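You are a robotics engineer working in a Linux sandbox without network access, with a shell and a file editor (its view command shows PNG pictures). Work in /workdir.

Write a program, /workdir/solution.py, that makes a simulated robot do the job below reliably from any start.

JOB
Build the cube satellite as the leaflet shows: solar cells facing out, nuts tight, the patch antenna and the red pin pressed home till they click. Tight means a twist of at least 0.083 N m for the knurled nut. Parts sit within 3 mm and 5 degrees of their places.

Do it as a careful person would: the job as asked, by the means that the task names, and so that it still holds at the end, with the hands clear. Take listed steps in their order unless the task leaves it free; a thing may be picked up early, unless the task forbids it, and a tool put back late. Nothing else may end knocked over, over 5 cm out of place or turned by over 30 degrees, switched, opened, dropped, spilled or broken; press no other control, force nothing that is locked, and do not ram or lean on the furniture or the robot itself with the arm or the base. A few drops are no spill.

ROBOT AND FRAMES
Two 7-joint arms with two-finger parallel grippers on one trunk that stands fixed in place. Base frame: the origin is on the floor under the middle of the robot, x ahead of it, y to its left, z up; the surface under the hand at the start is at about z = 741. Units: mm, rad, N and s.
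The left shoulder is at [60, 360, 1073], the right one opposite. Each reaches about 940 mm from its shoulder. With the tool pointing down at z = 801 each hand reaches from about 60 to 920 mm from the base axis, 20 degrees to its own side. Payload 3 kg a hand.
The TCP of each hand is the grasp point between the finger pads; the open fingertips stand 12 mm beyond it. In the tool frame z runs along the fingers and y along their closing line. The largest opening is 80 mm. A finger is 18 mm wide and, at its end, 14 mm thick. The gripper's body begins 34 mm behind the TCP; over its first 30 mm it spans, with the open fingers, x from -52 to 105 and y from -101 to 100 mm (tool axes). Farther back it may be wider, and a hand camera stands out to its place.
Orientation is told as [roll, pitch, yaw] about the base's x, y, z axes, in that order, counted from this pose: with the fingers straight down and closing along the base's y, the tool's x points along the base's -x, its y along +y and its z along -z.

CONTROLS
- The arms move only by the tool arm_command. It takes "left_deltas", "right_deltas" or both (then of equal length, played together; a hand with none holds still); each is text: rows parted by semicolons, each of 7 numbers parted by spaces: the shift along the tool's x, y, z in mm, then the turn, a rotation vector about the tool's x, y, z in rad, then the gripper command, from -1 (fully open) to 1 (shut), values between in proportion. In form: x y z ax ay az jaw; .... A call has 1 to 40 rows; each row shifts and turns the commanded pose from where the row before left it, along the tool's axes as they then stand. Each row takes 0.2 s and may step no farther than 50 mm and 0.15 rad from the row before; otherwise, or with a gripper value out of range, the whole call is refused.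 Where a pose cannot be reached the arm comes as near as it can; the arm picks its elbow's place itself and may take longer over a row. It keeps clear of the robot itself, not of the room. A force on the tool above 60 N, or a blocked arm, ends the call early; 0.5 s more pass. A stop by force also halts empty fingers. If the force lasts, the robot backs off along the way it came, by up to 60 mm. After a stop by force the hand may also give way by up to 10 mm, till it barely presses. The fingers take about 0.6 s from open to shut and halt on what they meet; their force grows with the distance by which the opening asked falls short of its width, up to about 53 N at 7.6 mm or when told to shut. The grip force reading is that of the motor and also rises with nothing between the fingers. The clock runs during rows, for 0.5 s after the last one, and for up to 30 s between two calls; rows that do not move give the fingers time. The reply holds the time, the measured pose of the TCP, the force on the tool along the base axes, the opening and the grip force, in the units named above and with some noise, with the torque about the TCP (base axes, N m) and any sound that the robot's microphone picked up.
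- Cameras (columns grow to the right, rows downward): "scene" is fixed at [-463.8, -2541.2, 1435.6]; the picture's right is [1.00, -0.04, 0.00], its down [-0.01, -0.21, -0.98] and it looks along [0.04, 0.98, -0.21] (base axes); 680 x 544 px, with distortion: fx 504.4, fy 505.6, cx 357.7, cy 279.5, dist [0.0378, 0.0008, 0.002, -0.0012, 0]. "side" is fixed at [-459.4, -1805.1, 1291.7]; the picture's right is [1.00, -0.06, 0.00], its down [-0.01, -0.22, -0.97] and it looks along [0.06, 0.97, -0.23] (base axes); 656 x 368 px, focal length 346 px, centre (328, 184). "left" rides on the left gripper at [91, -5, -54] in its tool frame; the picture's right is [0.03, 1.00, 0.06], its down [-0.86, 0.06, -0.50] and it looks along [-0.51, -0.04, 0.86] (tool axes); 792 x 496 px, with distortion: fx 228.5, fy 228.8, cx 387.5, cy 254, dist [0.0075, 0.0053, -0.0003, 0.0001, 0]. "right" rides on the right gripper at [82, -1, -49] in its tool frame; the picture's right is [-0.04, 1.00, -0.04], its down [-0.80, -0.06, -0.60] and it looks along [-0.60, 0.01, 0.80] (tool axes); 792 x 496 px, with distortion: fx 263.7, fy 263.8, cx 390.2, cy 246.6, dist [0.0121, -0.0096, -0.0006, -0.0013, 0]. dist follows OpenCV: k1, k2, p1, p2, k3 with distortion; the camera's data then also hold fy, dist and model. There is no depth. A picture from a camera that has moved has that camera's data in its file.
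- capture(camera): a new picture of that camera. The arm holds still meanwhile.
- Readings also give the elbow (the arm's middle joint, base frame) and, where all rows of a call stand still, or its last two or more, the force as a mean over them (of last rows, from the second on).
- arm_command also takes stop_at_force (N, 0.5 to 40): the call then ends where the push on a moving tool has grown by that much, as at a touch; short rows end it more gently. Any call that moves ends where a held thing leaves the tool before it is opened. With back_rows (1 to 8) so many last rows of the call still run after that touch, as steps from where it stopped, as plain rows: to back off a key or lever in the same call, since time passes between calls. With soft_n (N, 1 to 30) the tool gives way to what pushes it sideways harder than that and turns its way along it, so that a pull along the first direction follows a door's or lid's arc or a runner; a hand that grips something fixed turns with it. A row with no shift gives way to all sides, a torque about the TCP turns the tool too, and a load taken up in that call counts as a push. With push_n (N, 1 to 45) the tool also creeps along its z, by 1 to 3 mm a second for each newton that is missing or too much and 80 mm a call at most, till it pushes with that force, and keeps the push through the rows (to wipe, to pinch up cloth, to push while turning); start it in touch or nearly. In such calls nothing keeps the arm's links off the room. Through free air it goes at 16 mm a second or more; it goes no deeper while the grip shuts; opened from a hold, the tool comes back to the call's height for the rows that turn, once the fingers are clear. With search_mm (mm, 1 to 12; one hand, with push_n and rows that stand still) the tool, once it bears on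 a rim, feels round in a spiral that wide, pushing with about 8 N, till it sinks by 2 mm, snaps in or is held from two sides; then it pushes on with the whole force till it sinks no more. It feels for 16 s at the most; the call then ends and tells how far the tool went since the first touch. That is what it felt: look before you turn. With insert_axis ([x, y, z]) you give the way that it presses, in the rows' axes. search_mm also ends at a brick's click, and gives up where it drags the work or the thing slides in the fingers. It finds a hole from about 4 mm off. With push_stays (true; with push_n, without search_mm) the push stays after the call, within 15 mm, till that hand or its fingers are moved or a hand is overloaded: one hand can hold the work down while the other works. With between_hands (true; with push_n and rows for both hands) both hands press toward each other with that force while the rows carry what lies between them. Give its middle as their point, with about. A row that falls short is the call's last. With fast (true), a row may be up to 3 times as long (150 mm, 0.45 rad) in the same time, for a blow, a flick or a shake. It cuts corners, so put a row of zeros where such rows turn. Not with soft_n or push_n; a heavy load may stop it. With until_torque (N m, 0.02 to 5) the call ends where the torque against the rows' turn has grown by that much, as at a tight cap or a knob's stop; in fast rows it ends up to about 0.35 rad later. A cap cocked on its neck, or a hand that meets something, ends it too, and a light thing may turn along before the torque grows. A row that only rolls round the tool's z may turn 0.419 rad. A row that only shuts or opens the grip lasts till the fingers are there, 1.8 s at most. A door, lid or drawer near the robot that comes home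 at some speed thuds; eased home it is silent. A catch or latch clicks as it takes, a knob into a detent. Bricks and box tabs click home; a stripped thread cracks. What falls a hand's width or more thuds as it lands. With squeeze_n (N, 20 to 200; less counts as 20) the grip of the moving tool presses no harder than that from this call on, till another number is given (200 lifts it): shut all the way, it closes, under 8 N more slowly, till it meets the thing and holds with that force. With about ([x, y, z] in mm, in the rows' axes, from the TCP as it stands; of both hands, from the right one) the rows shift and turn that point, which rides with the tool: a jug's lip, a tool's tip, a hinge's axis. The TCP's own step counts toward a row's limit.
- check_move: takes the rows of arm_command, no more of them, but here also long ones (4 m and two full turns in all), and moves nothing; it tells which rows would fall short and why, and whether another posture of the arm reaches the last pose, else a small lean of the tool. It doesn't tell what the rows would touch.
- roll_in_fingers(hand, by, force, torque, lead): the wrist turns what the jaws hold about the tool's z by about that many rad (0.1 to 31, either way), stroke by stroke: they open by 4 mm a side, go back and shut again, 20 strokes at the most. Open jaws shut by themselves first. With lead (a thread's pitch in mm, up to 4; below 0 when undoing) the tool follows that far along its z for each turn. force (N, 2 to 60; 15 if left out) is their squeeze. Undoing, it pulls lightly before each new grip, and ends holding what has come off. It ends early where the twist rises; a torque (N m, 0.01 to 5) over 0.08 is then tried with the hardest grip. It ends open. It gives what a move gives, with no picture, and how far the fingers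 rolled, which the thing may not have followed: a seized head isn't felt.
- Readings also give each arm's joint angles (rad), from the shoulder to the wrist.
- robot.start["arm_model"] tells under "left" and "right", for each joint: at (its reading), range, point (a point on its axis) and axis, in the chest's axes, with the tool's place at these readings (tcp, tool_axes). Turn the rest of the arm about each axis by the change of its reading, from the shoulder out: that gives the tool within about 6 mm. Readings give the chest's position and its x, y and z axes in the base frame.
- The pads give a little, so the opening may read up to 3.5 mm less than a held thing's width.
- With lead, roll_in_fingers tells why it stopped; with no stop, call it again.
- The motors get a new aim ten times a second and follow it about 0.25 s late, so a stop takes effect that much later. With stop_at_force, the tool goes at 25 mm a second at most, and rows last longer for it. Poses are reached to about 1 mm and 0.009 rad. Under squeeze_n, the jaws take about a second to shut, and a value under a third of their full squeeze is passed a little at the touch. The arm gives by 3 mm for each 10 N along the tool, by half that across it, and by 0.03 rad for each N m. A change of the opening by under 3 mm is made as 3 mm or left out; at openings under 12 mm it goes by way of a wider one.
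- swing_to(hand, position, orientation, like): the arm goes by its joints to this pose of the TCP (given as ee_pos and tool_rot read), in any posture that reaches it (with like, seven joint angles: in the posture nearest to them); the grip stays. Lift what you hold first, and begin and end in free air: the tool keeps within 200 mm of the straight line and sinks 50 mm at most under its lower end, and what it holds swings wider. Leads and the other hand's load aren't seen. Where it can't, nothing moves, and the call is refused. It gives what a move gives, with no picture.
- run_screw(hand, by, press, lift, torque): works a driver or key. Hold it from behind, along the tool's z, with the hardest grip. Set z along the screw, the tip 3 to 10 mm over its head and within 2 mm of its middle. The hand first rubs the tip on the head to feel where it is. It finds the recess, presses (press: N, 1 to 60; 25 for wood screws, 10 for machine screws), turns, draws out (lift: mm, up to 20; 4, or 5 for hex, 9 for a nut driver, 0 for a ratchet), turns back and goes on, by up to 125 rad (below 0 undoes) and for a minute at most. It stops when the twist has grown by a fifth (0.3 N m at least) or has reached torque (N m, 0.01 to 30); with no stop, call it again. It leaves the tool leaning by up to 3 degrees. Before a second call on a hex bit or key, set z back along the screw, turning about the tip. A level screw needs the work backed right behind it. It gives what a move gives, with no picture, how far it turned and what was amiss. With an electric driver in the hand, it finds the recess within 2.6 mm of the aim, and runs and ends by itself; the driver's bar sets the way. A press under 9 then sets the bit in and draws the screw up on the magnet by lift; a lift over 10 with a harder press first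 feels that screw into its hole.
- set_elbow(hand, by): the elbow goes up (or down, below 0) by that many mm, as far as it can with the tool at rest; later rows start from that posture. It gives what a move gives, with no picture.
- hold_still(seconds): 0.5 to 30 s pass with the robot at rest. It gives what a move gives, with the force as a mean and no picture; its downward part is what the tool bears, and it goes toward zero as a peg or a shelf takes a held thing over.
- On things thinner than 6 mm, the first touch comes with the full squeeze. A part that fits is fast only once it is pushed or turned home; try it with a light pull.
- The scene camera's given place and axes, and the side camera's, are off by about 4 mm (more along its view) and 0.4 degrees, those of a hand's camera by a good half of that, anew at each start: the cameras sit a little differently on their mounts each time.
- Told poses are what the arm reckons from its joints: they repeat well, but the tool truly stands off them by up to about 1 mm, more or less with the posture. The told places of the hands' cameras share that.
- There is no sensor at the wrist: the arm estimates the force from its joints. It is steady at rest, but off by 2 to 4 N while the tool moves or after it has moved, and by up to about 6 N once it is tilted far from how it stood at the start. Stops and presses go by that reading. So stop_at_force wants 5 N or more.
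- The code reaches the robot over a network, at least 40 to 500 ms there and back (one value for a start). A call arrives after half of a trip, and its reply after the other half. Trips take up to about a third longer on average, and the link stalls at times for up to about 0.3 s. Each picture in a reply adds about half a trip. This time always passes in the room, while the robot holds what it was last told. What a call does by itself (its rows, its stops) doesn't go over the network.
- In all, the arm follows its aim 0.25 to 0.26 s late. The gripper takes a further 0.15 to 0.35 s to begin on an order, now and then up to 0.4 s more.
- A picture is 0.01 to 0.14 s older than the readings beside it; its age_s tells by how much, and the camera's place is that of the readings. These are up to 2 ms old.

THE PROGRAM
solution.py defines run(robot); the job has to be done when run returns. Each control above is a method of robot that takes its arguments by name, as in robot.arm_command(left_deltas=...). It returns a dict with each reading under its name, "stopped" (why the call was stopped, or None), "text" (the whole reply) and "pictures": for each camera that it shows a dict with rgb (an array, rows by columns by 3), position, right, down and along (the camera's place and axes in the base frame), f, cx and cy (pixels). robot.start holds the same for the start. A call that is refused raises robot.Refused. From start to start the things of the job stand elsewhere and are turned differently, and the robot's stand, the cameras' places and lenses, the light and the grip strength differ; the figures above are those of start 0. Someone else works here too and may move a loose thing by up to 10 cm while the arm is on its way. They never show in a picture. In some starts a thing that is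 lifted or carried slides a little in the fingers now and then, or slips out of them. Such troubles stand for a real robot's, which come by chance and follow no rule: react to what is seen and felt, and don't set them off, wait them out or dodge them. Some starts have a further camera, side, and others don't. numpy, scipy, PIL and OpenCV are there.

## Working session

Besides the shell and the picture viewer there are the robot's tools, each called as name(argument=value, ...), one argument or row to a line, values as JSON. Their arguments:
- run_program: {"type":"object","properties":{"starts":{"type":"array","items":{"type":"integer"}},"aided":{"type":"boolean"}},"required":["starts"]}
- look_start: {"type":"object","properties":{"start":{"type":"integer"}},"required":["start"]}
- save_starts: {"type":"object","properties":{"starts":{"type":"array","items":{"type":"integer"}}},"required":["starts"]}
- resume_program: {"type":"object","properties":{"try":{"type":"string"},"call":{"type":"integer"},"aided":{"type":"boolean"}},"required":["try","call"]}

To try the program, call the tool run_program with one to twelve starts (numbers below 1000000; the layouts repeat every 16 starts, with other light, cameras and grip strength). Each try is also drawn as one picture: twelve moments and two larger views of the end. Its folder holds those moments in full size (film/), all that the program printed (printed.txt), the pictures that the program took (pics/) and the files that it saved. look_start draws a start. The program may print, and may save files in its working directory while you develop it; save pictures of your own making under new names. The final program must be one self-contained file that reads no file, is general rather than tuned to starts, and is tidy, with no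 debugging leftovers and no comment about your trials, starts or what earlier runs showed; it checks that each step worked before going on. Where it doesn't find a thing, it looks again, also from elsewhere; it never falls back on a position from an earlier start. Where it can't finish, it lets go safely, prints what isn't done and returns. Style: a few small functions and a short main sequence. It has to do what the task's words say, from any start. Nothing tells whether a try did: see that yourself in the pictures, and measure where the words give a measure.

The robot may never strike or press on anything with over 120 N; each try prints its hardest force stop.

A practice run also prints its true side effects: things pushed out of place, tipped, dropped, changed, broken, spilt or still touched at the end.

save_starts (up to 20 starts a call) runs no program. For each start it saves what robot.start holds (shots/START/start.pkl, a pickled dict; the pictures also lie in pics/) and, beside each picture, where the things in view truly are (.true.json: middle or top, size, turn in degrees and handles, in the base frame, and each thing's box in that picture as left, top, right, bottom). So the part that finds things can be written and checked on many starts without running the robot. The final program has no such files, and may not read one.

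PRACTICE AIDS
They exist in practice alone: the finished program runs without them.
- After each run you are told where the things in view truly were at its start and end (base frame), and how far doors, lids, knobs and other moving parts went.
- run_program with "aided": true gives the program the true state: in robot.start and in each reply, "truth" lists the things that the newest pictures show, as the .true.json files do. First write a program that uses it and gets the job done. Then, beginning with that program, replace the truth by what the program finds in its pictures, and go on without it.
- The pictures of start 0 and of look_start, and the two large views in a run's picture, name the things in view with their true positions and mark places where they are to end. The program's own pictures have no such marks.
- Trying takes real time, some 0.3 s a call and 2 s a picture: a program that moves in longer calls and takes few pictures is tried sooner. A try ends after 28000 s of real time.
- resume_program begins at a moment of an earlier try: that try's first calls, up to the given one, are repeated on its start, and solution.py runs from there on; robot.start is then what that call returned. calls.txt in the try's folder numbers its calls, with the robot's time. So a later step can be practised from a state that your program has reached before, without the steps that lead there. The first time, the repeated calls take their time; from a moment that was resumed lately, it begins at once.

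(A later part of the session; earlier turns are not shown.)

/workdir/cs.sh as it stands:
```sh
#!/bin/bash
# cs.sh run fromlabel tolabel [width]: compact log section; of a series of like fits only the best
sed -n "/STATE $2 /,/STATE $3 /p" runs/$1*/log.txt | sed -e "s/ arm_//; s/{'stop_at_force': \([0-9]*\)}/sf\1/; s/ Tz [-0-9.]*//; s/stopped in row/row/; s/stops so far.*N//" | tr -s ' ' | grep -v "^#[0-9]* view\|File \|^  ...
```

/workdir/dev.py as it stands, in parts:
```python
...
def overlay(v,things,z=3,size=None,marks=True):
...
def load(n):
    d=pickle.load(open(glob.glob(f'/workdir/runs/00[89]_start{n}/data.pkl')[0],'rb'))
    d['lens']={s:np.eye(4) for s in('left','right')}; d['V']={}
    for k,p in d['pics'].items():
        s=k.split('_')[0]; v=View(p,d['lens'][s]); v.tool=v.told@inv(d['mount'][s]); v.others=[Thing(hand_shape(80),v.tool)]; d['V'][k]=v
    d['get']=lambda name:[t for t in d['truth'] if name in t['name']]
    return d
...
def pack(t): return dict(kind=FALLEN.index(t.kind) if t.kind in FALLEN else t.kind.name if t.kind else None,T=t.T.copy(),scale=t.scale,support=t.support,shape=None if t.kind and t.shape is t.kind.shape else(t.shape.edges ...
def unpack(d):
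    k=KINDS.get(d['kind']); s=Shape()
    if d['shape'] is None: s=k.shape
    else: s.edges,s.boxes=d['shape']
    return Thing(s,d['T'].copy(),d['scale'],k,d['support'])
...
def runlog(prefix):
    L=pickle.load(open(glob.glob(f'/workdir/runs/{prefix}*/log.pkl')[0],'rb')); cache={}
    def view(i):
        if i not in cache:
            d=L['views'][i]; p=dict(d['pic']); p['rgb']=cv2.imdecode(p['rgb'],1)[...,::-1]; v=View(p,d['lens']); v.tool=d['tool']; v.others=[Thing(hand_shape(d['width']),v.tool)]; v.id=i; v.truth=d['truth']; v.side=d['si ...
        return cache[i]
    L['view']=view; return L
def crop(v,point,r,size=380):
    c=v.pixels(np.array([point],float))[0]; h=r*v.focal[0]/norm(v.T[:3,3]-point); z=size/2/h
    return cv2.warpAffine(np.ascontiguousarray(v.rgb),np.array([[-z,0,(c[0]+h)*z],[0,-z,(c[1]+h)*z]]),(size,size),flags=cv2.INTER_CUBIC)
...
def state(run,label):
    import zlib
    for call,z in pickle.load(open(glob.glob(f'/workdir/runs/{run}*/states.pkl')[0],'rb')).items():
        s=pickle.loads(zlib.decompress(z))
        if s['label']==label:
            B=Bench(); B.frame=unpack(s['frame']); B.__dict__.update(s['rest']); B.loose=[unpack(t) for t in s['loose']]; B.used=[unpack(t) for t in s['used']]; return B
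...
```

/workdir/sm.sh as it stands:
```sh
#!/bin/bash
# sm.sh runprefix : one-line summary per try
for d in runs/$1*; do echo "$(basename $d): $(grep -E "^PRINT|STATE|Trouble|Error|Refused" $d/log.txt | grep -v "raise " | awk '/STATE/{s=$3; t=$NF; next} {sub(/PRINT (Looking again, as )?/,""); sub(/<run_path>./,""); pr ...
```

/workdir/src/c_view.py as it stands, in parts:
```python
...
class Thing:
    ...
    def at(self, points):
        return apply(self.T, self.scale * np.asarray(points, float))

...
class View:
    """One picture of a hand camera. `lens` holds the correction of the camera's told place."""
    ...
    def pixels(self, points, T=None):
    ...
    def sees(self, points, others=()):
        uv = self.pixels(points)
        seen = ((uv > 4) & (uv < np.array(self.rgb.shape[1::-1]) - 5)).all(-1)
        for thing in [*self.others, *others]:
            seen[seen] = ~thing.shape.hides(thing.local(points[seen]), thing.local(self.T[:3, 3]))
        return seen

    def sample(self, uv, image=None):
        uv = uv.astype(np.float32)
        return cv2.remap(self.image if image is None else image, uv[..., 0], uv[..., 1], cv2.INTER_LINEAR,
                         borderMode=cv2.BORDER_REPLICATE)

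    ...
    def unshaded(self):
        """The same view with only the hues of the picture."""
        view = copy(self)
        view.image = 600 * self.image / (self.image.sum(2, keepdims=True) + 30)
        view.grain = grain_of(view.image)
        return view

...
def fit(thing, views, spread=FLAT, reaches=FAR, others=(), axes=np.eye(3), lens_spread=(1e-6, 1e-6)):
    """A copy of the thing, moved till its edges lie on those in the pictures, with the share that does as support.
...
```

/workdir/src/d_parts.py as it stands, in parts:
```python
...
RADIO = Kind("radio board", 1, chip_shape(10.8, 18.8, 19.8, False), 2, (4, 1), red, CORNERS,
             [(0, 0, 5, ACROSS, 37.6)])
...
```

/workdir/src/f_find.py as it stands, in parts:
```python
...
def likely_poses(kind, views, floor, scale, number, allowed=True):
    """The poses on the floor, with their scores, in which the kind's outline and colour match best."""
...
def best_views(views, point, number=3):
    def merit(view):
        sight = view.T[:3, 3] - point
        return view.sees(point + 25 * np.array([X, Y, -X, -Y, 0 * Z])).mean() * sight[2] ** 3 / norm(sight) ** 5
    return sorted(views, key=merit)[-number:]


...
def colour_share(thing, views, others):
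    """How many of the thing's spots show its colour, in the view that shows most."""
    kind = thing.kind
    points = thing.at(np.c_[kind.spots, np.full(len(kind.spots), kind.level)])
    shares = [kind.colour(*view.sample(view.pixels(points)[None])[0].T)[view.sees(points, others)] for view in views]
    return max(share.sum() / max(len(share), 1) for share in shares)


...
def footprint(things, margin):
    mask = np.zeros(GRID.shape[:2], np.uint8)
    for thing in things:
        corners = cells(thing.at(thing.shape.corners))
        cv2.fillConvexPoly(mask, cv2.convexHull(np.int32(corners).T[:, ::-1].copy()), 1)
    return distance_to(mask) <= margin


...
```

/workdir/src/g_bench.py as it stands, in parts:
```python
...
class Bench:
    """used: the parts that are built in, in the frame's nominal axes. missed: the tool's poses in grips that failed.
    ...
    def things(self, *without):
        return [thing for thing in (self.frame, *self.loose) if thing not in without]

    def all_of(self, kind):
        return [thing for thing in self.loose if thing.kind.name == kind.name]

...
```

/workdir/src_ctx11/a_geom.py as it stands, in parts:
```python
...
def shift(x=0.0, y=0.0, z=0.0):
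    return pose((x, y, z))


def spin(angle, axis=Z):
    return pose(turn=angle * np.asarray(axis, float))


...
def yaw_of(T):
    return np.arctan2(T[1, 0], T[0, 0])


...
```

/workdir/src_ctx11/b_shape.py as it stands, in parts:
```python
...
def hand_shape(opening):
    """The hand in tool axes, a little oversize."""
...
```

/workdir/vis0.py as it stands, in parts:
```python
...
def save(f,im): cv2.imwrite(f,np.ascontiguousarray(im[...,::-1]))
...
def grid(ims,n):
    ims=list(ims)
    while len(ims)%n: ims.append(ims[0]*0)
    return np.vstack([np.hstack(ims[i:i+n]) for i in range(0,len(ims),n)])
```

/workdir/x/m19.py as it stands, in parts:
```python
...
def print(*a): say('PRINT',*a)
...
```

run_program(
  starts=[99,103,104,105,106,109,110,111,112,123,124,115],
  aided=true,
)

```text
start 99: the program ran to its end; ended at 1019 s after 435 calls; force stops 0; side effects: none; picture: runs/044_start99/film.png
truly, at the start (base frame, mm): satellite frame middle [782.0, 80.0, 809.0], turned -107.0 degrees; battery board middle [788.0, -414.0, 765.0], turned -172.0 degrees; spacer bar middle [792.0, 275.0, 765.0], turned 147.0 degrees; spacer bar middle [755.0, 303.0, 765.0], turned -180.0 degrees; computer board middle [789.0, -287.0, 765.0], turned 130.0 degrees; spacer bar middle [713.0, 297.0, 765.0], turned -21.0 degrees; spacer bar middle [659.0, 287.0, 765.0], turned -180.0 degrees; radio board middle [646.0, -399.0, 759.0], turned -42.0 degrees; antenna deck middle [668.0, -274.0, 775.0], turned -93.0 degrees; solar panel middle [732.0, -65.0, 797.0], turned -101.0 degrees; solar panel middle [765.0, -72.0, 797.0], turned -101.0 degrees; solar panel middle [798.0, -79.0, 797.0], turned -101.0 degrees; solar panel middle [831.0, -85.0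, 797.0], turned -101.0 degrees; knurled nut middle [800.0, 349.0, 760.0], turned 58.0 degrees; knurled nut middle [753.0, 365.0, 760.0], turned -104.0 degrees; knurled nut middle [700.0, 354.0, 760.0], turned -12.0 degrees
truly, at the end (base frame, mm): satellite frame middle [649.0, 89.0, 809.0], turned -91.0 degrees; battery board middle [648.0, 88.0, 782.0], turned -91.0 degrees; computer board middle [649.0, 89.0, 811.0], turned -91.0 degrees; radio board middle [648.0, 89.0, 833.0], turned -91.0 degrees; antenna deck middle [649.0, 89.0, 851.0], turned -91.0 degrees; solar panel middle [604.0, 89.0, 809.0], turned -91.0 degrees; solar panel middle [648.0, 44.0, 809.0], turned -1.0 degrees; solar panel middle [649.0, 134.0, 809.0], turned 179.0 degrees; solar panel middle [694.0, 88.0, 809.0], turned 89.0 degrees; knurled nut middle [620.0, 121.0, 869.0], turned -33.0 degrees; knurled nut middle [681.0, 56.0, 869.0], turned -166.0 degrees; knurled nut middle [678.0, 120.0, 869.0], turned -100.0 degrees; knurled nut middle [623.0, 57.0, 869.0], turned -51.0 degrees; patch antenna middle [649.0, 89.0, 875.0], turned -1.0 degrees; safety pin middle [614.0, 89.0, 866.0], turned -133.0 degrees
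done

start 103: the program ran to its end; ended at 880 s after 397 calls; force stops 0; side effects: none; picture: runs/044_start103/film.png
truly, at the start (base frame, mm): satellite frame middle [631.0, -86.0, 799.0], turned 95.0 degrees; battery board middle [661.0, 323.0, 756.0], turned -1.0 degrees; spacer bar middle [772.0, -315.0, 756.0], turned -109.0 degrees; spacer bar middle [741.0, -334.0, 756.0], turned 54.0 degrees; computer board middle [814.0, 192.0, 756.0], turned 31.0 degrees; spacer bar middle [749.0, -372.0, 756.0], turned 87.0 degrees; spacer bar middle [734.0, -421.0, 756.0], turned 50.0 degrees; radio board middle [684.0, 164.0, 750.0], turned -176.0 degrees; antenna deck middle [790.0, 310.0, 765.0], turned 59.0 degrees; solar panel middle [816.0, -54.0, 787.0], turned -108.0 degrees; solar panel middle [847.0, -64.0, 787.0], turned -108.0 degrees; solar panel middle [878.0, -74.0, 787.0], turned -108.0 degrees; solar panel middle [910.0, -84.0, 787.0], turned -108.0 degrees; knurled nut middle [695.0, -298.0, 751.0], turned -40.0 degrees; knurled nut middle [669.0, -309.0, 751.0], turned -7.0 degrees; knurled nut middle [689.0, -363.0, 751.0], turned 106.0 degrees
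truly, at the end (base frame, mm): satellite frame middle [639.0, -10.0, 799.0], turned 80.0 degrees; battery board middle [639.0, -10.0, 773.0], turned 80.0 degrees; spacer bar middle [641.0, 21.0, 802.0], turned -101.0 degrees; computer board middle [639.0, -9.0, 801.0], turned 80.0 degrees; radio board middle [639.0, -10.0, 823.0], turned 80.0 degrees; antenna deck middle [639.0, -10.0, 841.0], turned 80.0 degrees; solar panel middle [647.0, 34.0, 799.0], turned 170.0 degrees; solar panel middle [596.0, -2.0, 799.0], turned -100.0 degrees; solar panel middle [631.0, -53.0, 799.0], turned -10.0 degrees; solar panel middle [683.0, -18.0, 799.0], turned 80.0 degrees; knurled nut middle [669.0, 16.0, 858.0], turned 39.0 degrees; knurled nut middle [606.0, -35.0, 858.0], turned 72.0 degrees; knurled nut middle [661.0, -46.0, 858.0], turned -173.0 degrees; knurled nut middle [613.0, 26.0, 858.0], turned -134.0 degrees; patch antenna middle [639.0, -10.0, 864.0], turned -10.0 degrees; safety pin middle [672.0, -16.0, 855.0], turned -86.0 degrees
done

start 104: the program ran to its end; ended at 849 s after 384 calls; force stops 0; side effects: none; picture: runs/044_start104/film.png
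truly, at the start (base frame, mm): satellite frame middle [786.0, 24.0, 803.0], turned 88.0 degrees; battery board middle [777.0, 229.0, 758.0], turned 73.0 degrees; spacer bar middle [801.0, -257.0, 757.0], turned -72.0 degrees; spacer bar middle [798.0, -313.0, 757.0], turned 105.0 degrees; computer board middle [663.0, 411.0, 758.0], turned 68.0 degrees; spacer bar middle [765.0, -348.0, 757.0], turned 90.0 degrees; spacer bar middle [795.0, -393.0, 757.0], turned 80.0 degrees; radio board middle [627.0, 267.0, 751.0], turned 145.0 degrees; antenna deck middle [806.0, 380.0, 768.0], turned -101.0 degrees; solar panel middle [803.0, -131.0, 791.0], turned -69.0 degrees; solar panel middle [836.0, -119.0, 791.0], turned -69.0 degrees; solar panel middle [868.0, -107.0, 791.0], turned -69.0 degrees; solar panel middle [900.0, -94.0, 791.0], turned -69.0 degrees; knurled nut middle [730.0, -256.0, 752.0], turned 71.0 degrees; knurled nut middle [734.0, -292.0, 752.0], turned 123.0 degrees; knurled nut middle [707.0, -333.0, 752.0], turned -35.0 degrees
truly, at the end (base frame, mm): satellite frame middle [657.0, 31.0, 803.0], turned 102.0 degrees; battery board middle [657.0, 30.0, 776.0], turned 102.0 degrees; spacer bar middle [646.0, 61.0, 807.0], turned -78.0 degrees; spacer bar middle [646.0, 61.0, 777.0], turned 102.0 degrees; computer board middle [657.0, 30.0, 806.0], turned 102.0 degrees; spacer bar middle [664.0, -1.0, 807.0], turned 102.0 degrees; spacer bar middle [664.0, -2.0, 777.0], turned 102.0 degrees; radio board middle [656.0, 31.0, 829.0], turned 102.0 degrees; antenna deck middle [656.0, 31.0, 847.0], turned 102.0 degrees; solar panel middle [647.0, 76.0, 803.0], turned -168.0 degrees; solar panel middle [611.0, 20.0, 803.0], turned -78.0 degrees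; solar panel middle [667.0, -15.0, 803.0], turned 12.0 degrees; solar panel middle [702.0, 41.0, 803.0], turned 102.0 degrees; knurled nut middle [675.0, 68.0, 865.0], turned 173.0 degrees; knurled nut middle [693.0, 5.0, 865.0], turned -134.0 degrees; knurled nut middle [617.0, 55.0, 865.0], turned 66.0 degrees
done

start 105: the program ran to its end; ended at 1587 s after 653 calls; force stops 0; side effects: none; picture: runs/044_start105/film.png
truly, at the start (base frame, mm): satellite frame middle [668.0, -31.0, 799.0], turned -138.0 degrees; battery board middle [821.0, 231.0, 754.0], turned 103.0 degrees; spacer bar middle [851.0, -319.0, 753.0], turned 110.0 degrees; spacer bar middle [865.0, -361.0, 753.0], turned 91.0 degrees; computer board middle [688.0, 375.0, 754.0], turned -58.0 degrees; spacer bar middle [830.0, -400.0, 753.0], turned 89.0 degrees; spacer bar middle [821.0, -445.0, 753.0], turned 123.0 degrees; radio board middle [692.0, 228.0, 747.0], turned -86.0 degrees; antenna deck middle [846.0, 389.0, 764.0], turned -55.0 degrees; solar panel middle [804.0, -186.0, 787.0], turned -98.0 degrees; solar panel middle [839.0, -191.0, 787.0], turned -98.0 degrees; solar panel middle [873.0, -196.0, 787.0], turned -98.0 degrees; solar panel middle [907.0, -201.0, 787.0], turned -98.0 degrees; knurled nut middle [796.0, -293.0, 748.0], turned -28.0 degrees; knurled nut middle [767.0, -350.0, 748.0], turned 14.0 degrees; knurled nut middle [774.0, -399.0, 748.0], turned -45.0 degrees
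truly, at the end (base frame, mm): satellite frame middle [668.0, -30.0, 799.0], turned -138.0 degrees; battery board middle [667.0, -29.0, 772.0], turned -138.0 degrees; computer board middle [667.0, -29.0, 801.0], turned -138.0 degrees; spacer bar middle [646.0, -54.0, 773.0], turned -138.0 degrees; radio board middle [668.0, -30.0, 824.0], turned -138.0 degrees; antenna deck middle [668.0, -30.0, 843.0], turned -138.0 degrees; solar panel middle [633.0, -61.0, 799.0], turned -48.0 degrees; solar panel middle [637.0, 5.0, 799.0], turned -138.0 degrees; solar panel middle [699.0, -64.0, 799.0], turned 42.0 degrees; solar panel middle [702.0, 2.0, 799.0], turned 132.0 degrees; knurled nut middle [672.0, 14.0, 861.0], turned -166.0 degrees; knurled nut middle [626.0, -32.0, 861.0], turned 130.0 degrees; knurled nut middle [666.0, -76.0, 861.0], turned -169.0 degrees; knurled nut middle [712.0, -30.0, 861.0], turned -10.0 degrees; patch antenna middle [668.0, -30.0, 867.0], turned 42.0 degrees; safety pin middle [644.0, -4.0, 858.0], turned -179.0 degrees
done

start 106: the program ran to its end; ended at 954 s after 387 calls; force stops 0; side effects: none; picture: runs/044_start106/film.png
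truly, at the start (base frame, mm): satellite frame middle [717.0, 72.0, 796.0], turned -101.0 degrees; battery board middle [780.0, 251.0, 751.0], turned -86.0 degrees; spacer bar middle [857.0, -320.0, 751.0], turned -123.0 degrees; spacer bar middle [834.0, -350.0, 751.0], turned -122.0 degrees; computer board middle [692.0, 400.0, 751.0], turned 179.0 degrees; spacer bar middle [811.0, -393.0, 751.0], turned -126.0 degrees; spacer bar middle [772.0, -408.0, 751.0], turned 59.0 degrees; radio board middle [643.0, 295.0, 745.0], turned -98.0 degrees; antenna deck middle [829.0, 391.0, 761.0], turned 132.0 degrees; solar panel middle [723.0, -111.0, 784.0], turned -92.0 degrees; solar panel middle [757.0, -112.0, 784.0], turned -92.0 degrees; solar panel middle [792.0, -113.0, 784.0], turned -92.0 degrees; solar panel middle [827.0, -114.0, 784.0], turned -92.0 degrees; knurled nut middle [777.0, -273.0, 745.0], turned 1.0 degrees; knurled nut middle [766.0, -300.0, 745.0], turned -43.0 degrees; knurled nut middle [740.0, -325.0, 745.0], turned -89.0 degrees
truly, at the end (base frame, mm): satellite frame middle [668.0, 52.0, 796.0], turned -87.0 degrees; battery board middle [667.0, 52.0, 769.0], turned -87.0 degrees; spacer bar middle [673.0, 19.0, 800.0], turned -87.0 degrees; spacer bar middle [666.0, 84.0, 800.0], turned 93.0 degrees; computer board middle [668.0, 52.0, 799.0], turned -87.0 degrees; spacer bar middle [673.0, 20.0, 770.0], turned 93.0 degrees; spacer bar middle [666.0, 84.0, 770.0], turned -87.0 degrees; radio board middle [668.0, 52.0, 822.0], turned -87.0 degrees; antenna deck middle [668.0, 52.0, 841.0], turned -87.0 degrees; solar panel middle [621.0, 49.0, 796.0], turned -87.0 degrees; solar panel middle [670.0, 5.0, 796.0], turned 3.0 degrees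; solar panel middle [666.0, 99.0, 796.0], turned -177.0 degrees; solar panel middle [715.0, 55.0, 796.0], turned 93.0 degrees; knurled nut middle [644.0, 18.0, 859.0], turned -55.0 degrees; knurled nut middle [636.0, 83.0, 859.0], turned -130.0 degrees; knurled nut middle [703.0, 21.0, 859.0], turned -117.0 degrees
done

start 109: the program ran to its end; ended at 967 s after 434 calls; force stops 0; side effects: none; picture: runs/044_start109/film.png
truly, at the start (base frame, mm): satellite frame middle [630.0, -12.0, 794.0], turned -15.0 degrees; battery board middle [851.0, 212.0, 750.0], turned 99.0 degrees; spacer bar middle [789.0, -276.0, 749.0], turned 89.0 degrees; spacer bar middle [833.0, -306.0, 749.0], turned 101.0 degrees; computer board middle [708.0, 383.0, 750.0], turned -80.0 degrees; spacer bar middle [835.0, -357.0, 749.0], turned 118.0 degrees; spacer bar middle [834.0, -399.0, 749.0], turned -85.0 degrees; radio board middle [703.0, 221.0, 744.0], turned 138.0 degrees; antenna deck middle [857.0, 358.0, 760.0], turned 153.0 degrees; solar panel middle [798.0, -150.0, 783.0], turned -60.0 degrees; solar panel middle [828.0, -133.0, 783.0], turned -60.0 degrees; solar panel middle [857.0, -116.0, 783.0], turned -60.0 degrees; solar panel middle [886.0, -99.0, 783.0], turned -60.0 degrees; knurled nut middle [728.0, -277.0, 744.0], turned -3.0 degrees; knurled nut middle [727.0, -367.0, 744.0], turned -163.0 degrees; knurled nut middle [752.0, -407.0, 744.0], turned 170.0 degrees
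truly, at the end (base frame, mm): satellite frame middle [672.0, 21.0, 794.0], turned 0.0 degrees; battery board middle [672.0, 21.0, 768.0], turned 0.0 degrees; spacer bar middle [704.0, 24.0, 798.0], turned 0.0 degrees; spacer bar middle [704.0, 25.0, 769.0], turned -179.0 degrees; computer board middle [672.0, 21.0, 797.0], turned 0.0 degrees; spacer bar middle [640.0, 21.0, 769.0], turned -180.0 degrees; spacer bar middle [640.0, 21.0, 798.0], turned 1.0 degrees; radio board middle [672.0, 20.0, 819.0], turned 0.0 degrees; antenna deck middle [672.0, 20.0, 837.0], turned 0.0 degrees; solar panel middle [672.0, -25.0, 794.0], turned 0.0 degrees; solar panel middle [718.0, 21.0, 794.0], turned 90.0 degrees; solar panel middle [672.0, 66.0, 794.0], turned 180.0 degrees; solar panel middle [626.0, 20.0, 794.0], turned -90.0 degrees; knurled nut middle [704.0, 54.0, 856.0], turned -3.0 degrees; knurled nut middle [639.0, 50.0, 856.0], turned -163.0 degrees; knurled nut middle [640.0, -9.0, 856.0], turned 173.0 degrees
done

start 110: the program ran to its end; ended at 849 s after 385 calls; force stops 0; side effects: none; picture: runs/044_start110/film.png
truly, at the start (base frame, mm): satellite frame middle [885.0, -21.0, 809.0], turned 66.0 degrees; battery board middle [794.0, 177.0, 765.0], turned 82.0 degrees; spacer bar middle [779.0, -411.0, 764.0], turned 28.0 degrees; spacer bar middle [754.0, -445.0, 764.0], turned 39.0 degrees; computer board middle [667.0, 316.0, 765.0], turned -46.0 degrees; spacer bar middle [720.0, -463.0, 764.0], turned 15.0 degrees; spacer bar middle [680.0, -505.0, 764.0], turned 31.0 degrees; radio board middle [675.0, 188.0, 759.0], turned -54.0 degrees; antenna deck middle [812.0, 287.0, 775.0], turned -20.0 degrees;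 solar panel middle [773.0, -223.0, 797.0], turned -73.0 degrees; solar panel middle [806.0, -213.0, 797.0], turned -73.0 degrees; solar panel middle [838.0, -203.0, 797.0], turned -73.0 degrees; solar panel middle [870.0, -194.0, 797.0], turned -73.0 degrees; knurled nut middle [727.0, -387.0, 759.0], turned -116.0 degrees; knurled nut middle [703.0, -411.0, 759.0], turned -82.0 degrees; knurled nut middle [676.0, -404.0, 759.0], turned -70.0 degrees
truly, at the end (base frame, mm): satellite frame middle [680.0, -20.0, 809.0], turned 81.0 degrees; battery board middle [679.0, -20.0, 783.0], turned 81.0 degrees; spacer bar middle [681.0, 12.0, 813.0], turned 81.0 degrees; spacer bar middle [675.0, -52.0, 813.0], turned 82.0 degrees; computer board middle [680.0, -20.0, 812.0], turned 81.0 degrees; spacer bar middle [681.0, 12.0, 784.0], turned 81.0 degrees; spacer bar middle [675.0, -52.0, 784.0], turned 81.0 degrees; radio board middle [680.0, -21.0, 834.0], turned 81.0 degrees; antenna deck middle [679.0, -20.0, 852.0], turned 81.0 degrees; solar panel middle [687.0, 25.0, 809.0], turned 171.0 degrees; solar panel middle [724.0, -27.0, 809.0], turned 81.0 degrees; solar panel middle [635.0, -13.0, 809.0], turned -99.0 degrees; solar panel middle [673.0, -65.0, 809.0], turned -9.0 degrees; knurled nut middle [709.0, 7.0, 870.0], turned -36.0 degrees; knurled nut middle [703.0, -56.0, 870.0], turned -1.0 degrees; knurled nut middle [652.0, 17.0, 870.0], turned 10.0 degrees
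done

start 111: the program ran to its end; ended at 1170 s after 340 calls; force stops 0; side effects: none; picture: runs/044_start111/film.png
truly, at the start (base frame, mm): satellite frame middle [626.0, -137.0, 807.0], turned 1.0 degrees; battery board middle [845.0, -327.0, 763.0], turned 172.0 degrees; spacer bar middle [771.0, 307.0, 762.0], turned -80.0 degrees; spacer bar middle [821.0, 287.0, 762.0], turned 128.0 degrees; computer board middle [817.0, -501.0, 763.0], turned -97.0 degrees; spacer bar middle [854.0, 253.0, 762.0], turned 155.0 degrees; spacer bar middle [886.0, 213.0, 762.0], turned -5.0 degrees; radio board middle [708.0, -467.0, 757.0], turned -16.0 degrees; antenna deck middle [674.0, -326.0, 773.0], turned -41.0 degrees; solar panel middle [784.0, -123.0, 795.0], turned -97.0 degrees; solar panel middle [818.0, -127.0, 795.0], turned -97.0 degrees; solar panel middle [851.0, -131.0, 795.0], turned -97.0 degrees; solar panel middle [885.0, -135.0, 795.0], turned -97.0 degrees; knurled nut middle [727.0, 243.0, 757.0], turned -154.0 degrees; knurled nut middle [764.0, 208.0, 757.0], turned -17.0 degrees; knurled nut middle [786.0, 183.0, 757.0], turned 165.0 degrees
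truly, at the end (base frame, mm): satellite frame middle [681.0, 20.0, 807.0], turned 31.0 degrees; battery board middle [681.0, 20.0, 780.0], turned 31.0 degrees; spacer bar middle [653.0, 3.0, 782.0], turned -149.0 degrees; spacer bar middle [706.0, 40.0, 782.0], turned 31.0 degrees; computer board middle [681.0, 19.0, 810.0], turned 31.0 degrees; spacer bar middle [654.0, 3.0, 811.0], turned -149.0 degrees; spacer bar middle [707.0, 40.0, 811.0], turned 31.0 degrees; radio board middle [706.0, -467.0, 757.0], turned -16.0 degrees; antenna deck middle [674.0, -326.0, 773.0], turned -41.0 degrees; solar panel middle [752.0, -108.0, 795.0], turned -144.0 degrees; solar panel middle [772.0, -136.0, 795.0], turned -144.0 degrees; solar panel middle [792.0, -164.0, 795.0], turned -144.0 degrees; solar panel middle [812.0, -191.0, 795.0], turned -144.0 degrees; knurled nut middle [727.0, 243.0, 757.0], turned -154.0 degrees; knurled nut middle [764.0, 208.0, 757.0], turned -17.0 degrees; knurled nut middle [786.0, 182.0, 757.0], turned 165.0 degrees
STOPPED the troubles do not end

start 112: the program ran to its end; ended at 1022 s after 427 calls; force stops 0; side effects: none; picture: runs/044_start112/film.png
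truly, at the start (base frame, mm): satellite frame middle [645.0, -115.0, 804.0], turned 92.0 degrees; battery board middle [829.0, 164.0, 759.0], turned -17.0 degrees; spacer bar middle [718.0, -256.0, 759.0], turned -68.0 degrees; spacer bar middle [726.0, -283.0, 759.0], turned -68.0 degrees; computer board middle [681.0, 295.0, 759.0], turned 168.0 degrees; spacer bar middle [731.0, -333.0, 759.0], turned 94.0 degrees; spacer bar middle [702.0, -382.0, 759.0], turned 117.0 degrees; radio board middle [675.0, 128.0, 753.0], turned 116.0 degrees; antenna deck middle [812.0, 284.0, 769.0], turned 80.0 degrees; solar panel middle [818.0, -105.0, 792.0], turned -99.0 degrees; solar panel middle [852.0, -110.0, 792.0], turned -99.0 degrees; solar panel middle [886.0, -116.0, 792.0], turned -99.0 degrees; solar panel middle [919.0, -121.0, 792.0], turned -99.0 degrees; knurled nut middle [654.0, -253.0, 754.0], turned -36.0 degrees; knurled nut middle [642.0, -310.0, 754.0], turned 131.0 degrees; knurled nut middle [663.0, -342.0, 754.0], turned -165.0 degrees
truly, at the end (base frame, mm): satellite frame middle [621.0, -19.0, 804.0], turned 92.0 degrees; battery board middle [621.0, -19.0, 777.0], turned 92.0 degrees; spacer bar middle [622.0, -51.0, 808.0], turned -88.0 degrees; spacer bar middle [616.0, 13.0, 808.0], turned -89.0 degrees; computer board middle [621.0, -19.0, 806.0], turned 91.0 degrees; spacer bar middle [617.0, 14.0, 778.0], turned 92.0 degrees; spacer bar middle [622.0, -51.0, 778.0], turned 91.0 degrees; radio board middle [620.0, -18.0, 829.0], turned 92.0 degrees; antenna deck middle [621.0, -18.0, 847.0], turned 92.0 degrees; solar panel middle [620.0, 27.0, 804.0], turned -179.0 degrees; solar panel middle [575.0, -20.0, 804.0], turned -88.0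 degrees; solar panel middle [623.0, -65.0, 804.0], turned 2.0 degrees; solar panel middle [667.0, -17.0, 804.0], turned 92.0 degrees; knurled nut middle [587.0, 13.0, 866.0], turned 53.0 degrees; knurled nut middle [593.0, -52.0, 866.0], turned -137.0 degrees; knurled nut middle [651.0, -50.0, 866.0], turned -74.0 degrees
done

start 123: the program ran to its end; ended at 989 s after 409 calls; force stops 0; side effects: none; picture: runs/044_start123/film.png
truly, at the start (base frame, mm): satellite frame middle [695.0, 53.0, 813.0], turned -28.0 degrees; battery board middle [675.0, 418.0, 768.0], turned 26.0 degrees; spacer bar middle [828.0, -247.0, 767.0], turned 86.0 degrees; spacer bar middle [860.0, -290.0, 767.0], turned -98.0 degrees; computer board middle [823.0, 264.0, 768.0], turned 37.0 degrees; spacer bar middle [851.0, -328.0, 767.0], turned -89.0 degrees; spacer bar middle [868.0, -370.0, 767.0], turned -113.0 degrees; radio board middle [686.0, 281.0, 761.0], turned -168.0 degrees; antenna deck middle [840.0, 411.0, 778.0], turned -49.0 degrees; solar panel middle [713.0, -125.0, 801.0], turned -88.0 degrees; solar panel middle [748.0, -124.0, 801.0], turned -88.0 degrees; solar panel middle [783.0, -123.0, 801.0], turned -88.0 degrees; solar panel middle [818.0, -121.0, 801.0], turned -88.0 degrees; knurled nut middle [766.0, -266.0, 761.0], turned -64.0 degrees; knurled nut middle [783.0, -302.0, 761.0], turned 151.0 degrees; knurled nut middle [775.0, -340.0, 761.0], turned -162.0 degrees
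truly, at the end (base frame, mm): satellite frame middle [660.0, 50.0, 813.0], turned 2.0 degrees; battery board middle [661.0, 50.0, 786.0], turned 2.0 degrees; spacer bar middle [628.0, 48.0, 787.0], turned -178.0 degrees; spacer bar middle [627.0, 48.0, 817.0], turned 2.0 degrees; computer board middle [660.0, 50.0, 816.0], turned 2.0 degrees; spacer bar middle [693.0, 54.0, 787.0], turned 2.0 degrees; spacer bar middle [693.0, 54.0, 817.0], turned 2.0 degrees; radio board middle [660.0, 50.0, 839.0], turned 1.0 degrees; antenna deck middle [660.0, 50.0, 857.0], turned 2.0 degrees; solar panel middle [662.0, 3.0, 813.0], turned 2.0 degrees; solar panel middle [659.0, 97.0, 813.0], turned -178.0 degrees; solar panel middle [613.0, 48.0, 813.0], turned -88.0 degrees; solar panel middle [707.0, 51.0, 813.0], turned 92.0 degrees; knurled nut middle [692.0, 85.0, 876.0], turned -62.0 degrees; knurled nut middle [694.0, 25.0, 876.0], turned 152.0 degrees; knurled nut middle [628.0, 18.0, 876.0], turned -161.0 degrees
done

start 124: the program ran to its end; ended at 1139 s after 472 calls; force stops 0; side effects: none; picture: runs/044_start124/film.png
truly, at the start (base frame, mm): satellite frame middle [700.0, 77.0, 800.0], turned 110.0 degrees; battery board middle [750.0, 293.0, 756.0], turned -90.0 degrees; spacer bar middle [813.0, -236.0, 755.0], turned 102.0 degrees; spacer bar middle [858.0, -269.0, 755.0], turned 82.0 degrees; computer board middle [626.0, 449.0, 756.0], turned -60.0 degrees; spacer bar middle [843.0, -319.0, 755.0], turned 126.0 degrees; spacer bar middle [869.0, -365.0, 755.0], turned 118.0 degrees; radio board middle [604.0, 320.0, 749.0], turned 113.0 degrees; antenna deck middle [757.0, 460.0, 765.0], turned 153.0 degrees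; solar panel middle [763.0, -67.0, 788.0], turned -98.0 degrees; solar panel middle [797.0, -72.0, 788.0], turned -98.0 degrees; solar panel middle [833.0, -76.0, 788.0], turned -98.0 degrees; solar panel middle [866.0, -81.0, 788.0], turned -98.0 degrees; knurled nut middle [760.0, -252.0, 749.0], turned 16.0 degrees; knurled nut middle [796.0, -302.0, 749.0], turned 113.0 degrees; knurled nut middle [794.0, -331.0, 749.0], turned 59.0 degrees
truly, at the end (base frame, mm): satellite frame middle [633.0, 93.0, 800.0], turned 96.0 degrees; battery board middle [632.0, 93.0, 773.0], turned 95.0 degrees; spacer bar middle [635.0, 60.0, 774.0], turned 95.0 degrees; spacer bar middle [625.0, 125.0, 774.0], turned 96.0 degrees; computer board middle [633.0, 93.0, 803.0], turned 95.0 degrees; spacer bar middle [636.0, 60.0, 804.0], turned 95.0 degrees; spacer bar middle [626.0, 125.0, 804.0], turned 96.0 degrees; radio board middle [632.0, 93.0, 826.0], turned 95.0 degrees; antenna deck middle [633.0, 93.0, 844.0], turned 96.0 degrees; solar panel middle [629.0, 139.0, 800.0], turned -174.0 degrees; solar panel middle [586.0, 88.0, 800.0], turned -84.0 degrees; solar panel middle [637.0, 46.0, 800.0], turned 5.0 degrees; solar panel middle [679.0, 97.0, 800.0], turned 96.0 degrees; knurled nut middle [606.0, 58.0, 863.0], turned 111.0 degrees; knurled nut middle [655.0, 128.0, 863.0], turned 148.0 degrees; knurled nut middle [596.0, 122.0, 863.0], turned 154.0 degrees
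done

start 115: the program ran to its end; ended at 1245 s after 462 calls; force stops 0; side effects: none; picture: runs/044_start115/film.png
truly, at the start (base frame, mm): satellite frame middle [782.0, 80.0, 809.0], turned -107.0 degrees; battery board middle [788.0, -414.0, 765.0], turned -172.0 degrees; spacer bar middle [792.0, 275.0, 765.0], turned 147.0 degrees; spacer bar middle [755.0, 303.0, 765.0], turned -180.0 degrees; computer board middle [789.0, -287.0, 765.0], turned 130.0 degrees; spacer bar middle [713.0, 297.0, 765.0], turned -21.0 degrees; spacer bar middle [659.0, 287.0, 765.0], turned -180.0 degrees; radio board middle [646.0, -399.0, 759.0], turned -42.0 degrees; antenna deck middle [668.0, -274.0, 775.0], turned -93.0 degrees; solar panel middle [732.0, -65.0, 797.0], turned -101.0 degrees; solar panel middle [765.0, -72.0, 797.0], turned -101.0 degrees; solar panel middle [798.0, -79.0, 797.0], turned -101.0 degrees; solar panel middle [831.0, -85.0, 797.0], turned -101.0 degrees; knurled nut middle [800.0, 349.0, 760.0], turned 58.0 degrees; knurled nut middle [753.0, 365.0, 760.0], turned -104.0 degrees; knurled nut middle [700.0, 354.0, 760.0], turned -12.0 degrees
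truly, at the end (base frame, mm): satellite frame middle [653.0, 90.0, 809.0], turned -91.0 degrees; battery board middle [654.0, 90.0, 782.0], turned -91.0 degrees; computer board middle [653.0, 90.0, 811.0], turned -91.0 degrees; radio board middle [653.0, 90.0, 833.0], turned -92.0 degrees; antenna deck middle [654.0, 90.0, 851.0], turned -91.0 degrees; solar panel middle [608.0, 91.0, 809.0], turned -91.0 degrees; solar panel middle [653.0, 45.0, 809.0], turned -1.0 degrees; solar panel middle [655.0, 135.0, 809.0], turned 179.0 degrees; solar panel middle [698.0, 89.0, 809.0], turned 89.0 degrees; knurled nut middle [628.0, 59.0, 869.0], turned -33.0 degrees; knurled nut middle [625.0, 122.0, 869.0], turned 165.0 degrees; knurled nut middle [685.0, 57.0, 869.0], turned -103.0 degrees; knurled nut middle [683.0, 121.0, 869.0], turned -165.0 degrees; patch antenna middle [736.0, 416.0, 757.0], turned 53.0 degrees; safety pin middle [617.0, -35.0, 754.0], turned 112.0 degrees
STOPPED the troubles do not end
```

```bash
cd /workdir; sed -i 's/cut -c1-420/sed "s,Trouble: the ,,g; s, is not where it was expected, moved,g" | cut -c1-520/' sm.sh; ./sm.sh 044; ./cs.sh 044_start111 step5 zzz 150 | grep -v "w 79\.\|w 80\." | head -24
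```

```text
044_start103: [step17] done; real 1324
044_start104: [step17] done; real 1279
044_start105: [step12] Trouble: a thing slipped from the fingers; [step15] red pin moved; [step16] patch antenna does not go in; [step16] patch antenna does not go in; [step17] done; real 2140
044_start106: [step15] red pin moved; [step17] done; real 1335
044_start109: [step15] Trouble: there is no way to take the red pin; [step17] done; real 1481
044_start110: [step17] done; real 1308
044_start111: [] Trouble: a radio board is not to be seen; [] Trouble: a radio board is not to be seen; [] Trouble: a radio board is not to be seen; [] Trouble: a radio board is not to be seen; [survey] red pin moved; [survey] red pin moved; [step5] Trouble: there is no radio board to be taken; [step5] Trouble: there is no radio board to be taken; [step5] Trouble: there is no radio board to be taken; [step5] Trouble: there is no radio board to be taken; [step5] Trouble: a thing slipped from the fingers; [step5] Trouble: there is
044_start112: [step17] done; real 1569
044_start115: [step15] red pin moved; [step15] red pin is not in the fingers; [step15] red pin is not in the fingers; [step15] red pin is not in the fingers; [step15] arm did not get to its goal; [step15] arm did not get to its goal; [step15] red pin is not in the fingers; [step15] arm did not get to its goal; [step15] STOPPED the troubles do not end; [step15] Not done: red pin; [step15] Not done: patch antenna; real 1076
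044_start123: [step15] Trouble: there is no way to take the red pin; [step17] done; real 1387
044_start124: [step0] arm did not get to its goal; [step17] done; real 1504
044_start99: [step11] knurled nut moved; [step14] knurled nut moved; [step17] done; real 1526
=== STATE step5 call 259 t 790.9 781.6 real 1394
PRINT Trouble: there is no radio board to be taken
#262 l swin {'position': [420.0, 480.0, 1080.0], 'orientation': [0.0, -2.220446049250313e-16, 0.0], 'like': [-0.517, -0.391, 0.0, 2.468, 0.0, 1.063, -
 fit 250 is_seen radio board [75] sup 0.14 at [650.78 106.79 744.89] 37.6 moved [-0.01 -0.14 0. ] [0. 0. 0.31]
PRINT Trouble: there is no radio board to be taken
PRINT Trouble: there is no radio board to be taken
 fit 266 is_seen radio board [86] sup 0.33 at [ 704.2 -484.76 748.9 ] 164.2 moved [-0.24 -0.06 0.02] [-0. 0. 0.44]
PRINT Trouble: there is no radio board to be taken
#302 r [ 709. -467.1 810.5] F [-1.5 0.3 1.4] w 67.0 0.1 q0.8,-0.5 
 fit 278 follow radio board [91] sup 0.80 at [ 708.04 -467.21 748.38] -15.6 moved [ 0.17 0. -0.21] [-0. -0. 0.11]
#304 r [ 707.3 -467.4 790.2] F [-0.4 1.6 0.8] w 45.0 0.1 q0.8,-0.5 
#305 r sf10 [ 707.5 -467.2 765.7] F [1.8 1.1 2.1] w 45.0 0.0 q0.9,-0.5 
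#306 r {'squeeze_n': 200} [ 707.4 -467.2 765.7] F [1.9 1.1 2. ] w 36.2 62.3 q0.9,-0.5 
#307 r [ 706.5 -466.4 923. ] F [-0.1 1.9 0.4] w 0.0 42.8 q0.6,-0.6 heard: thud | row 5 (right hand): the held thing left the tool; the commanded pose 
PRINT Trouble: a thing slipped from the fingers
#308 r [ 706. -466.4 999.6] F [0.5 0.1 1.7] w 0.0 43.2 q0.5,-0.6 
#309 r [ 420. -479.8 1080.3] F [1. 2.7 0.5] w 0.0 43.2 q-0.6,-0.6 
#315 r [ 713.6 -335.3 997.5] F [ 0.5 -0.3 0.9] w 0.0 42.8 q0.7,-0.5 
#317 r [ 703.7 -57.9 1017. ] F [0.2 1.2 2. ] w 0.0 43.2 q0.9,-0.3 
PRINT Trouble: there is no radio board to be taken
#319 r [ 418.9 -479.3 1080.1] F [ 1.5 2.2 -0.5] w 0.0 42.9 q-0.7,-0.7 
#325 r [ 715. -255.9 997.1] F [1. 1.5 2.1] w 0.0 43.0 q0.7,-0.6 
#327 r [ 673.4 2.9 1017.1] F [1.2 1. 3.1] w 0.0 43.2 q0.9,-0.4 
 fit 280 is_seen radio board [99] sup 0.29 at [ 706.53 -467.39 748.85] 169.6 moved [-0.5 -0.64 -0.01] [ 0. 0. -0.79]
```

```bash
cd /workdir; export OMP_NUM_THREADS=1; python3 - <<'E'
from dev import *
ims=[]
for run,p in (('044_start111',[708,-467,750.]),):
    L=runlog(run); B=state(run,'survey'); p=np.array(p)
    V=[L['view'](i) for i in range(6)]
    for s,T in likely_poses(RADIO,V,B.table+2,B.scale,8,B.mat&~footprint(B.things(*B.all_of(RADIO)),2)): print(round(s,3),T[:3,3],np.degrees(yaw_of(T)))
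    for v in best_views(V,p):
        t=Thing(RADIO.shape,shift(708,-467,B.table+4)@spin(np.radians(-16)),B.scale,RADIO); f=fit(t,[v]); print(v.id,f.support,f.T[:3,3],colour_share(f,[v],[]),v.sample(v.pixels(f.at([[39,0,2],[-39,0,2],[60,0,0],[-60,0,0]]))[None])[0].round().tolist(), fit(t,[v.unshaded()]).support)
        ims.append(overlay(v,[f],size=380))
    print(fit(t,best_views(V,p)).support)
ims.append(crop(v,p,200))
save('v/t.png',grid(ims,4))
E
```

```text
0.009 [ 706.    -470.     746.882] 77.72727272727273
0.007 [ 712.    -478.     746.882] 57.272727272727266
0.007 [ 704.    -484.     746.882] 77.72727272727273
0.006 [ 702.    -490.     746.882] 69.54545454545455
0.006 [ 730.    -476.     746.882] 73.63636363636363
0.005 [1054.    -108.     746.882] 85.9090909090909
5 0.7247248736879445 [ 709.396 -466.232  748.876] 0.17066175 [[124.0, 79.0, 61.0], [124.0, 85.0, 67.0], [188.0, 151.0, 166.0], [186.0, 149.0, 163.0]] 0.24452384423195409
1 0.6888595626321038 [ 707.729 -466.793  748.888] 0.0068670176 [[146.0, 124.0, 119.0], [121.0, 87.0, 70.0], [174.0, 139.0, 152.0], [178.0, 142.0, 157.0]] 0.20628491152174194
4 0.6707282869430481 [ 708.062 -467.412  748.89 ] 0.0 [[144.0, 106.0, 86.0], [137.0, 104.0, 84.0], [185.0, 149.0, 163.0], [183.0, 146.0, 162.0]] 0.2524197699576053
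0.6263039141739369
```

View /workdir/v/t.png

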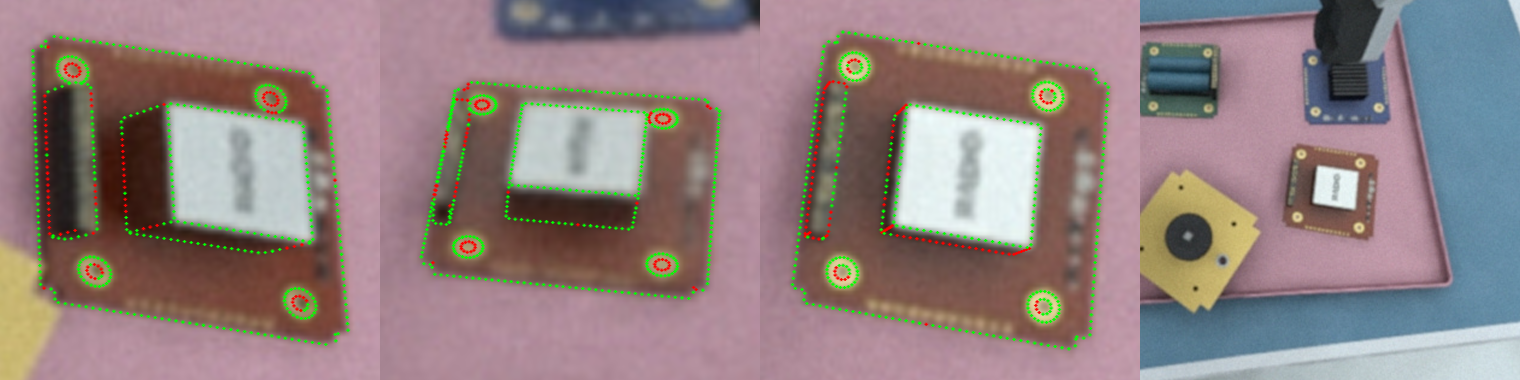

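```bash
cd /workdir; export OMP_NUM_THREADS=1; cat > c1.py <<'E'
from dev import *
# cache: survey views and bench of every logged start
out={}
for d in sorted(glob.glob('runs/0[234]*')):
    n=int(d.split('start')[1])
    if int(d[5:8])<29 or not os.path.exists(d+'/states.pkl'): continue
    B=state(d[5:],'survey')
    if B is None: continue
    L=pickle.load(open(d+'/log.pkl','rb'))
    out[n]=dict(views=[{k:v[k] for k in('pic','lens','tool','width')} for v in L['views'][:6]],frame=pack(B.frame),loose=[pack(t) for t in B.loose],table=B.table,run=d[5:])
pickle.dump(out,open('surveys.pkl','wb')); print(len(out),sorted(out))
E
python3 c1.py; cat >> dev.py <<'E'
def survey_of(s):
    V=[]
    for d in s['views']:
        p=dict(d['pic']); p['rgb']=cv2.imdecode(p['rgb'],1)[...,::-1]; v=View(p,d['lens']); v.tool=d['tool']; v.others=[Thing(hand_shape(d['width']),v.tool)]; V.append(v)
    B=Bench(); B.frame=unpack(s['frame']); B.table=s['table']; B.loose=[unpack(t) for t in s['loose']]; return V,B
E
cat > c2.py <<'E'
from dev import *
import collections
S=pickle.load(open('surveys.pkl','rb')); D=collections.defaultdict(list)
for n,s in S.items():
    V,B=survey_of(s)
    for t in B.things():
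        k=t.kind; o=B.things(t); pts=t.at(np.c_[k.spots,np.full(len(k.spots),k.level)]); v=best_views(V,t.T[:3,3])[-1]
        c=np.median(v.sample(v.pixels(pts)[None])[0][v.sees(pts,o)],0)
        D[k.name].append((colour_share(t,V,o),colour_share(t,[v],o),n,*c))
for k,r in D.items():
    r=np.array(r); r=r[np.isfinite(r).all(1)]; R,G,Bl=r[:,3:].T; q=lambda x:np.percentile(x,[0,5,50,95,100]).round(2)
    print(k,len(r),'worst shares',[(int(x[2]),round(float(x[0]),2),round(float(x[1]),2)) for x in r[r[:,0].argsort()[:5]]]); print('    r/g',q(R/G),'r/b',q(R/Bl),'g/b',q(G/Bl),'g',q(G).round())
E
python3 c2.py 2>&1 | grep -v Warn
```

```text
76 [37, 38, 39, 40, 41, 42, 43, 44, 45, 46, 47, 48, 49, 50, 51, 52, 53, 54, 55, 56, 57, 58, 59, 60, 61, 62, 63, 64, 65, 66, 67, 68, 69, 70, 71, 72, 73, 74, 75, 76, 77, 78, 79, 80, 81, 82, 83, 84, 85, 86, 87, 88, 89, 92, 94, 95, 96, 97, 98, 99, 100, 101, 102, 103, 104, 105, 106, 107, 108, 109, 110, 111, 112, 115, 123, 124]
  return _methods._mean(a, axis=axis, dtype=dtype,
  ret = um.true_divide(
frame 76 worst shares [(88, 0.94, 0.93), (92, 0.95, 0.94), (40, 0.97, 0.91), (68, 0.97, 0.97), (49, 0.98, 0.98)]
    r/g [0.9  0.93 1.01 1.13 1.14] r/b [0.86 0.94 1.09 1.18 1.25] g/b [0.89 0.98 1.05 1.15 1.23] g [106. 114. 155. 185. 206.]
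rack 76 worst shares [(37, 1.0, 1.0), (38, 1.0, 1.0), (39, 1.0, 1.0), (40, 1.0, 1.0), (41, 1.0, 1.0)]
    r/g [0.92 0.94 1.   1.09 1.13] r/b [0.91 0.97 1.06 1.16 1.21] g/b [0.94 0.98 1.05 1.14 1.25] g [154. 160. 198. 235. 251.]
antenna deck 76 worst shares [(41, 0.97, 0.97), (112, 0.98, 0.98), (39, 1.0, 1.0), (37, 1.0, 1.0), (40, 1.0, 1.0)]
    r/g [1.05 1.08 1.17 1.3  1.38] r/b [1.49 1.66 1.99 2.46 3.34] g/b [1.34 1.45 1.7  2.09 2.61] g [103. 113. 166. 215. 234.]
radio board 76 worst shares [(111, 0.22, 0.0), (79, 0.54, 0.03), (51, 0.59, 0.33), (63, 0.65, 0.1), (115, 0.66, 0.11)]
    r/g [1.3  1.41 1.72 2.24 2.69] r/b [1.39 1.5  1.8  2.54 4.68] g/b [0.79 0.9  1.08 1.29 1.74] g [ 38.  43.  66.  91. 101.]
battery board 76 worst shares [(95, 0.43, 0.23), (73, 0.52, 0.28), (110, 0.53, 0.52), (99, 0.58, 0.25), (57, 0.6, 0.22)]
    r/g [0.53 0.61 0.72 0.82 0.93] r/b [0.71 0.74 0.89 1.08 1.14] g/b [1.04 1.07 1.23 1.43 1.63] g [ 54.  65.  86. 107. 115.]
computer board 76 worst shares [(106, 0.52, 0.45), (99, 0.52, 0.45), (83, 0.52, 0.28), (101, 0.56, 0.23), (58, 0.57, 0.52)]
    r/g [0.63 0.71 0.84 0.94 0.97] r/b [0.39 0.47 0.64 0.81 0.87] g/b [0.61 0.62 0.76 0.9  0.93] g [ 41.  46.  66.  96. 102.]
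patch antenna 76 worst shares [(37, 1.0, 1.0), (38, 1.0, 1.0), (39, 1.0, 1.0), (40, 1.0, 1.0), (41, 1.0, 1.0)]
    r/g [0.93 0.95 1.01 1.11 1.13] r/b [0.92 0.98 1.07 1.18 1.21] g/b [0.94 0.99 1.06 1.16 1.17] g [135. 158. 198. 231. 247.]
knurled nut 304 worst shares [(37, 1.0, 1.0), (37, 1.0, 1.0), (37, 1.0, 1.0), (37, 1.0, 1.0), (38, 1.0, 1.0)]
    r/g [1.03 1.07 1.17 1.29 1.38] r/b [1.62 1.87 2.32 3.09 3.76] g/b [1.4  1.68 1.97 2.54 3.09] g [ 87. 123. 165. 203. 234.]
spacer bar 304 worst shares [(37, 1.0, 1.0), (37, 1.0, 1.0), (37, 1.0, 1.0), (37, 1.0, 1.0), (38, 1.0, 1.0)]
    r/g [0.92 0.94 1.   1.09 1.1 ] r/b [0.87 0.92 1.02 1.11 1.15] g/b [0.91 0.94 1.01 1.08 1.11] g [118. 167. 204. 242. 252.]
red pin 75 worst shares [(37, 1.0, 1.0), (38, 1.0, 1.0), (39, 1.0, 1.0), (40, 1.0, 0.99), (41, 1.0, 1.0)]
    r/g [2.01 2.32 3.02 3.96 4.48] r/b [2.06 2.35 3.27 5.66 7.25] g/b [0.66 0.81 1.09 1.75 1.86] g [33. 39. 50. 64. 81.]
```

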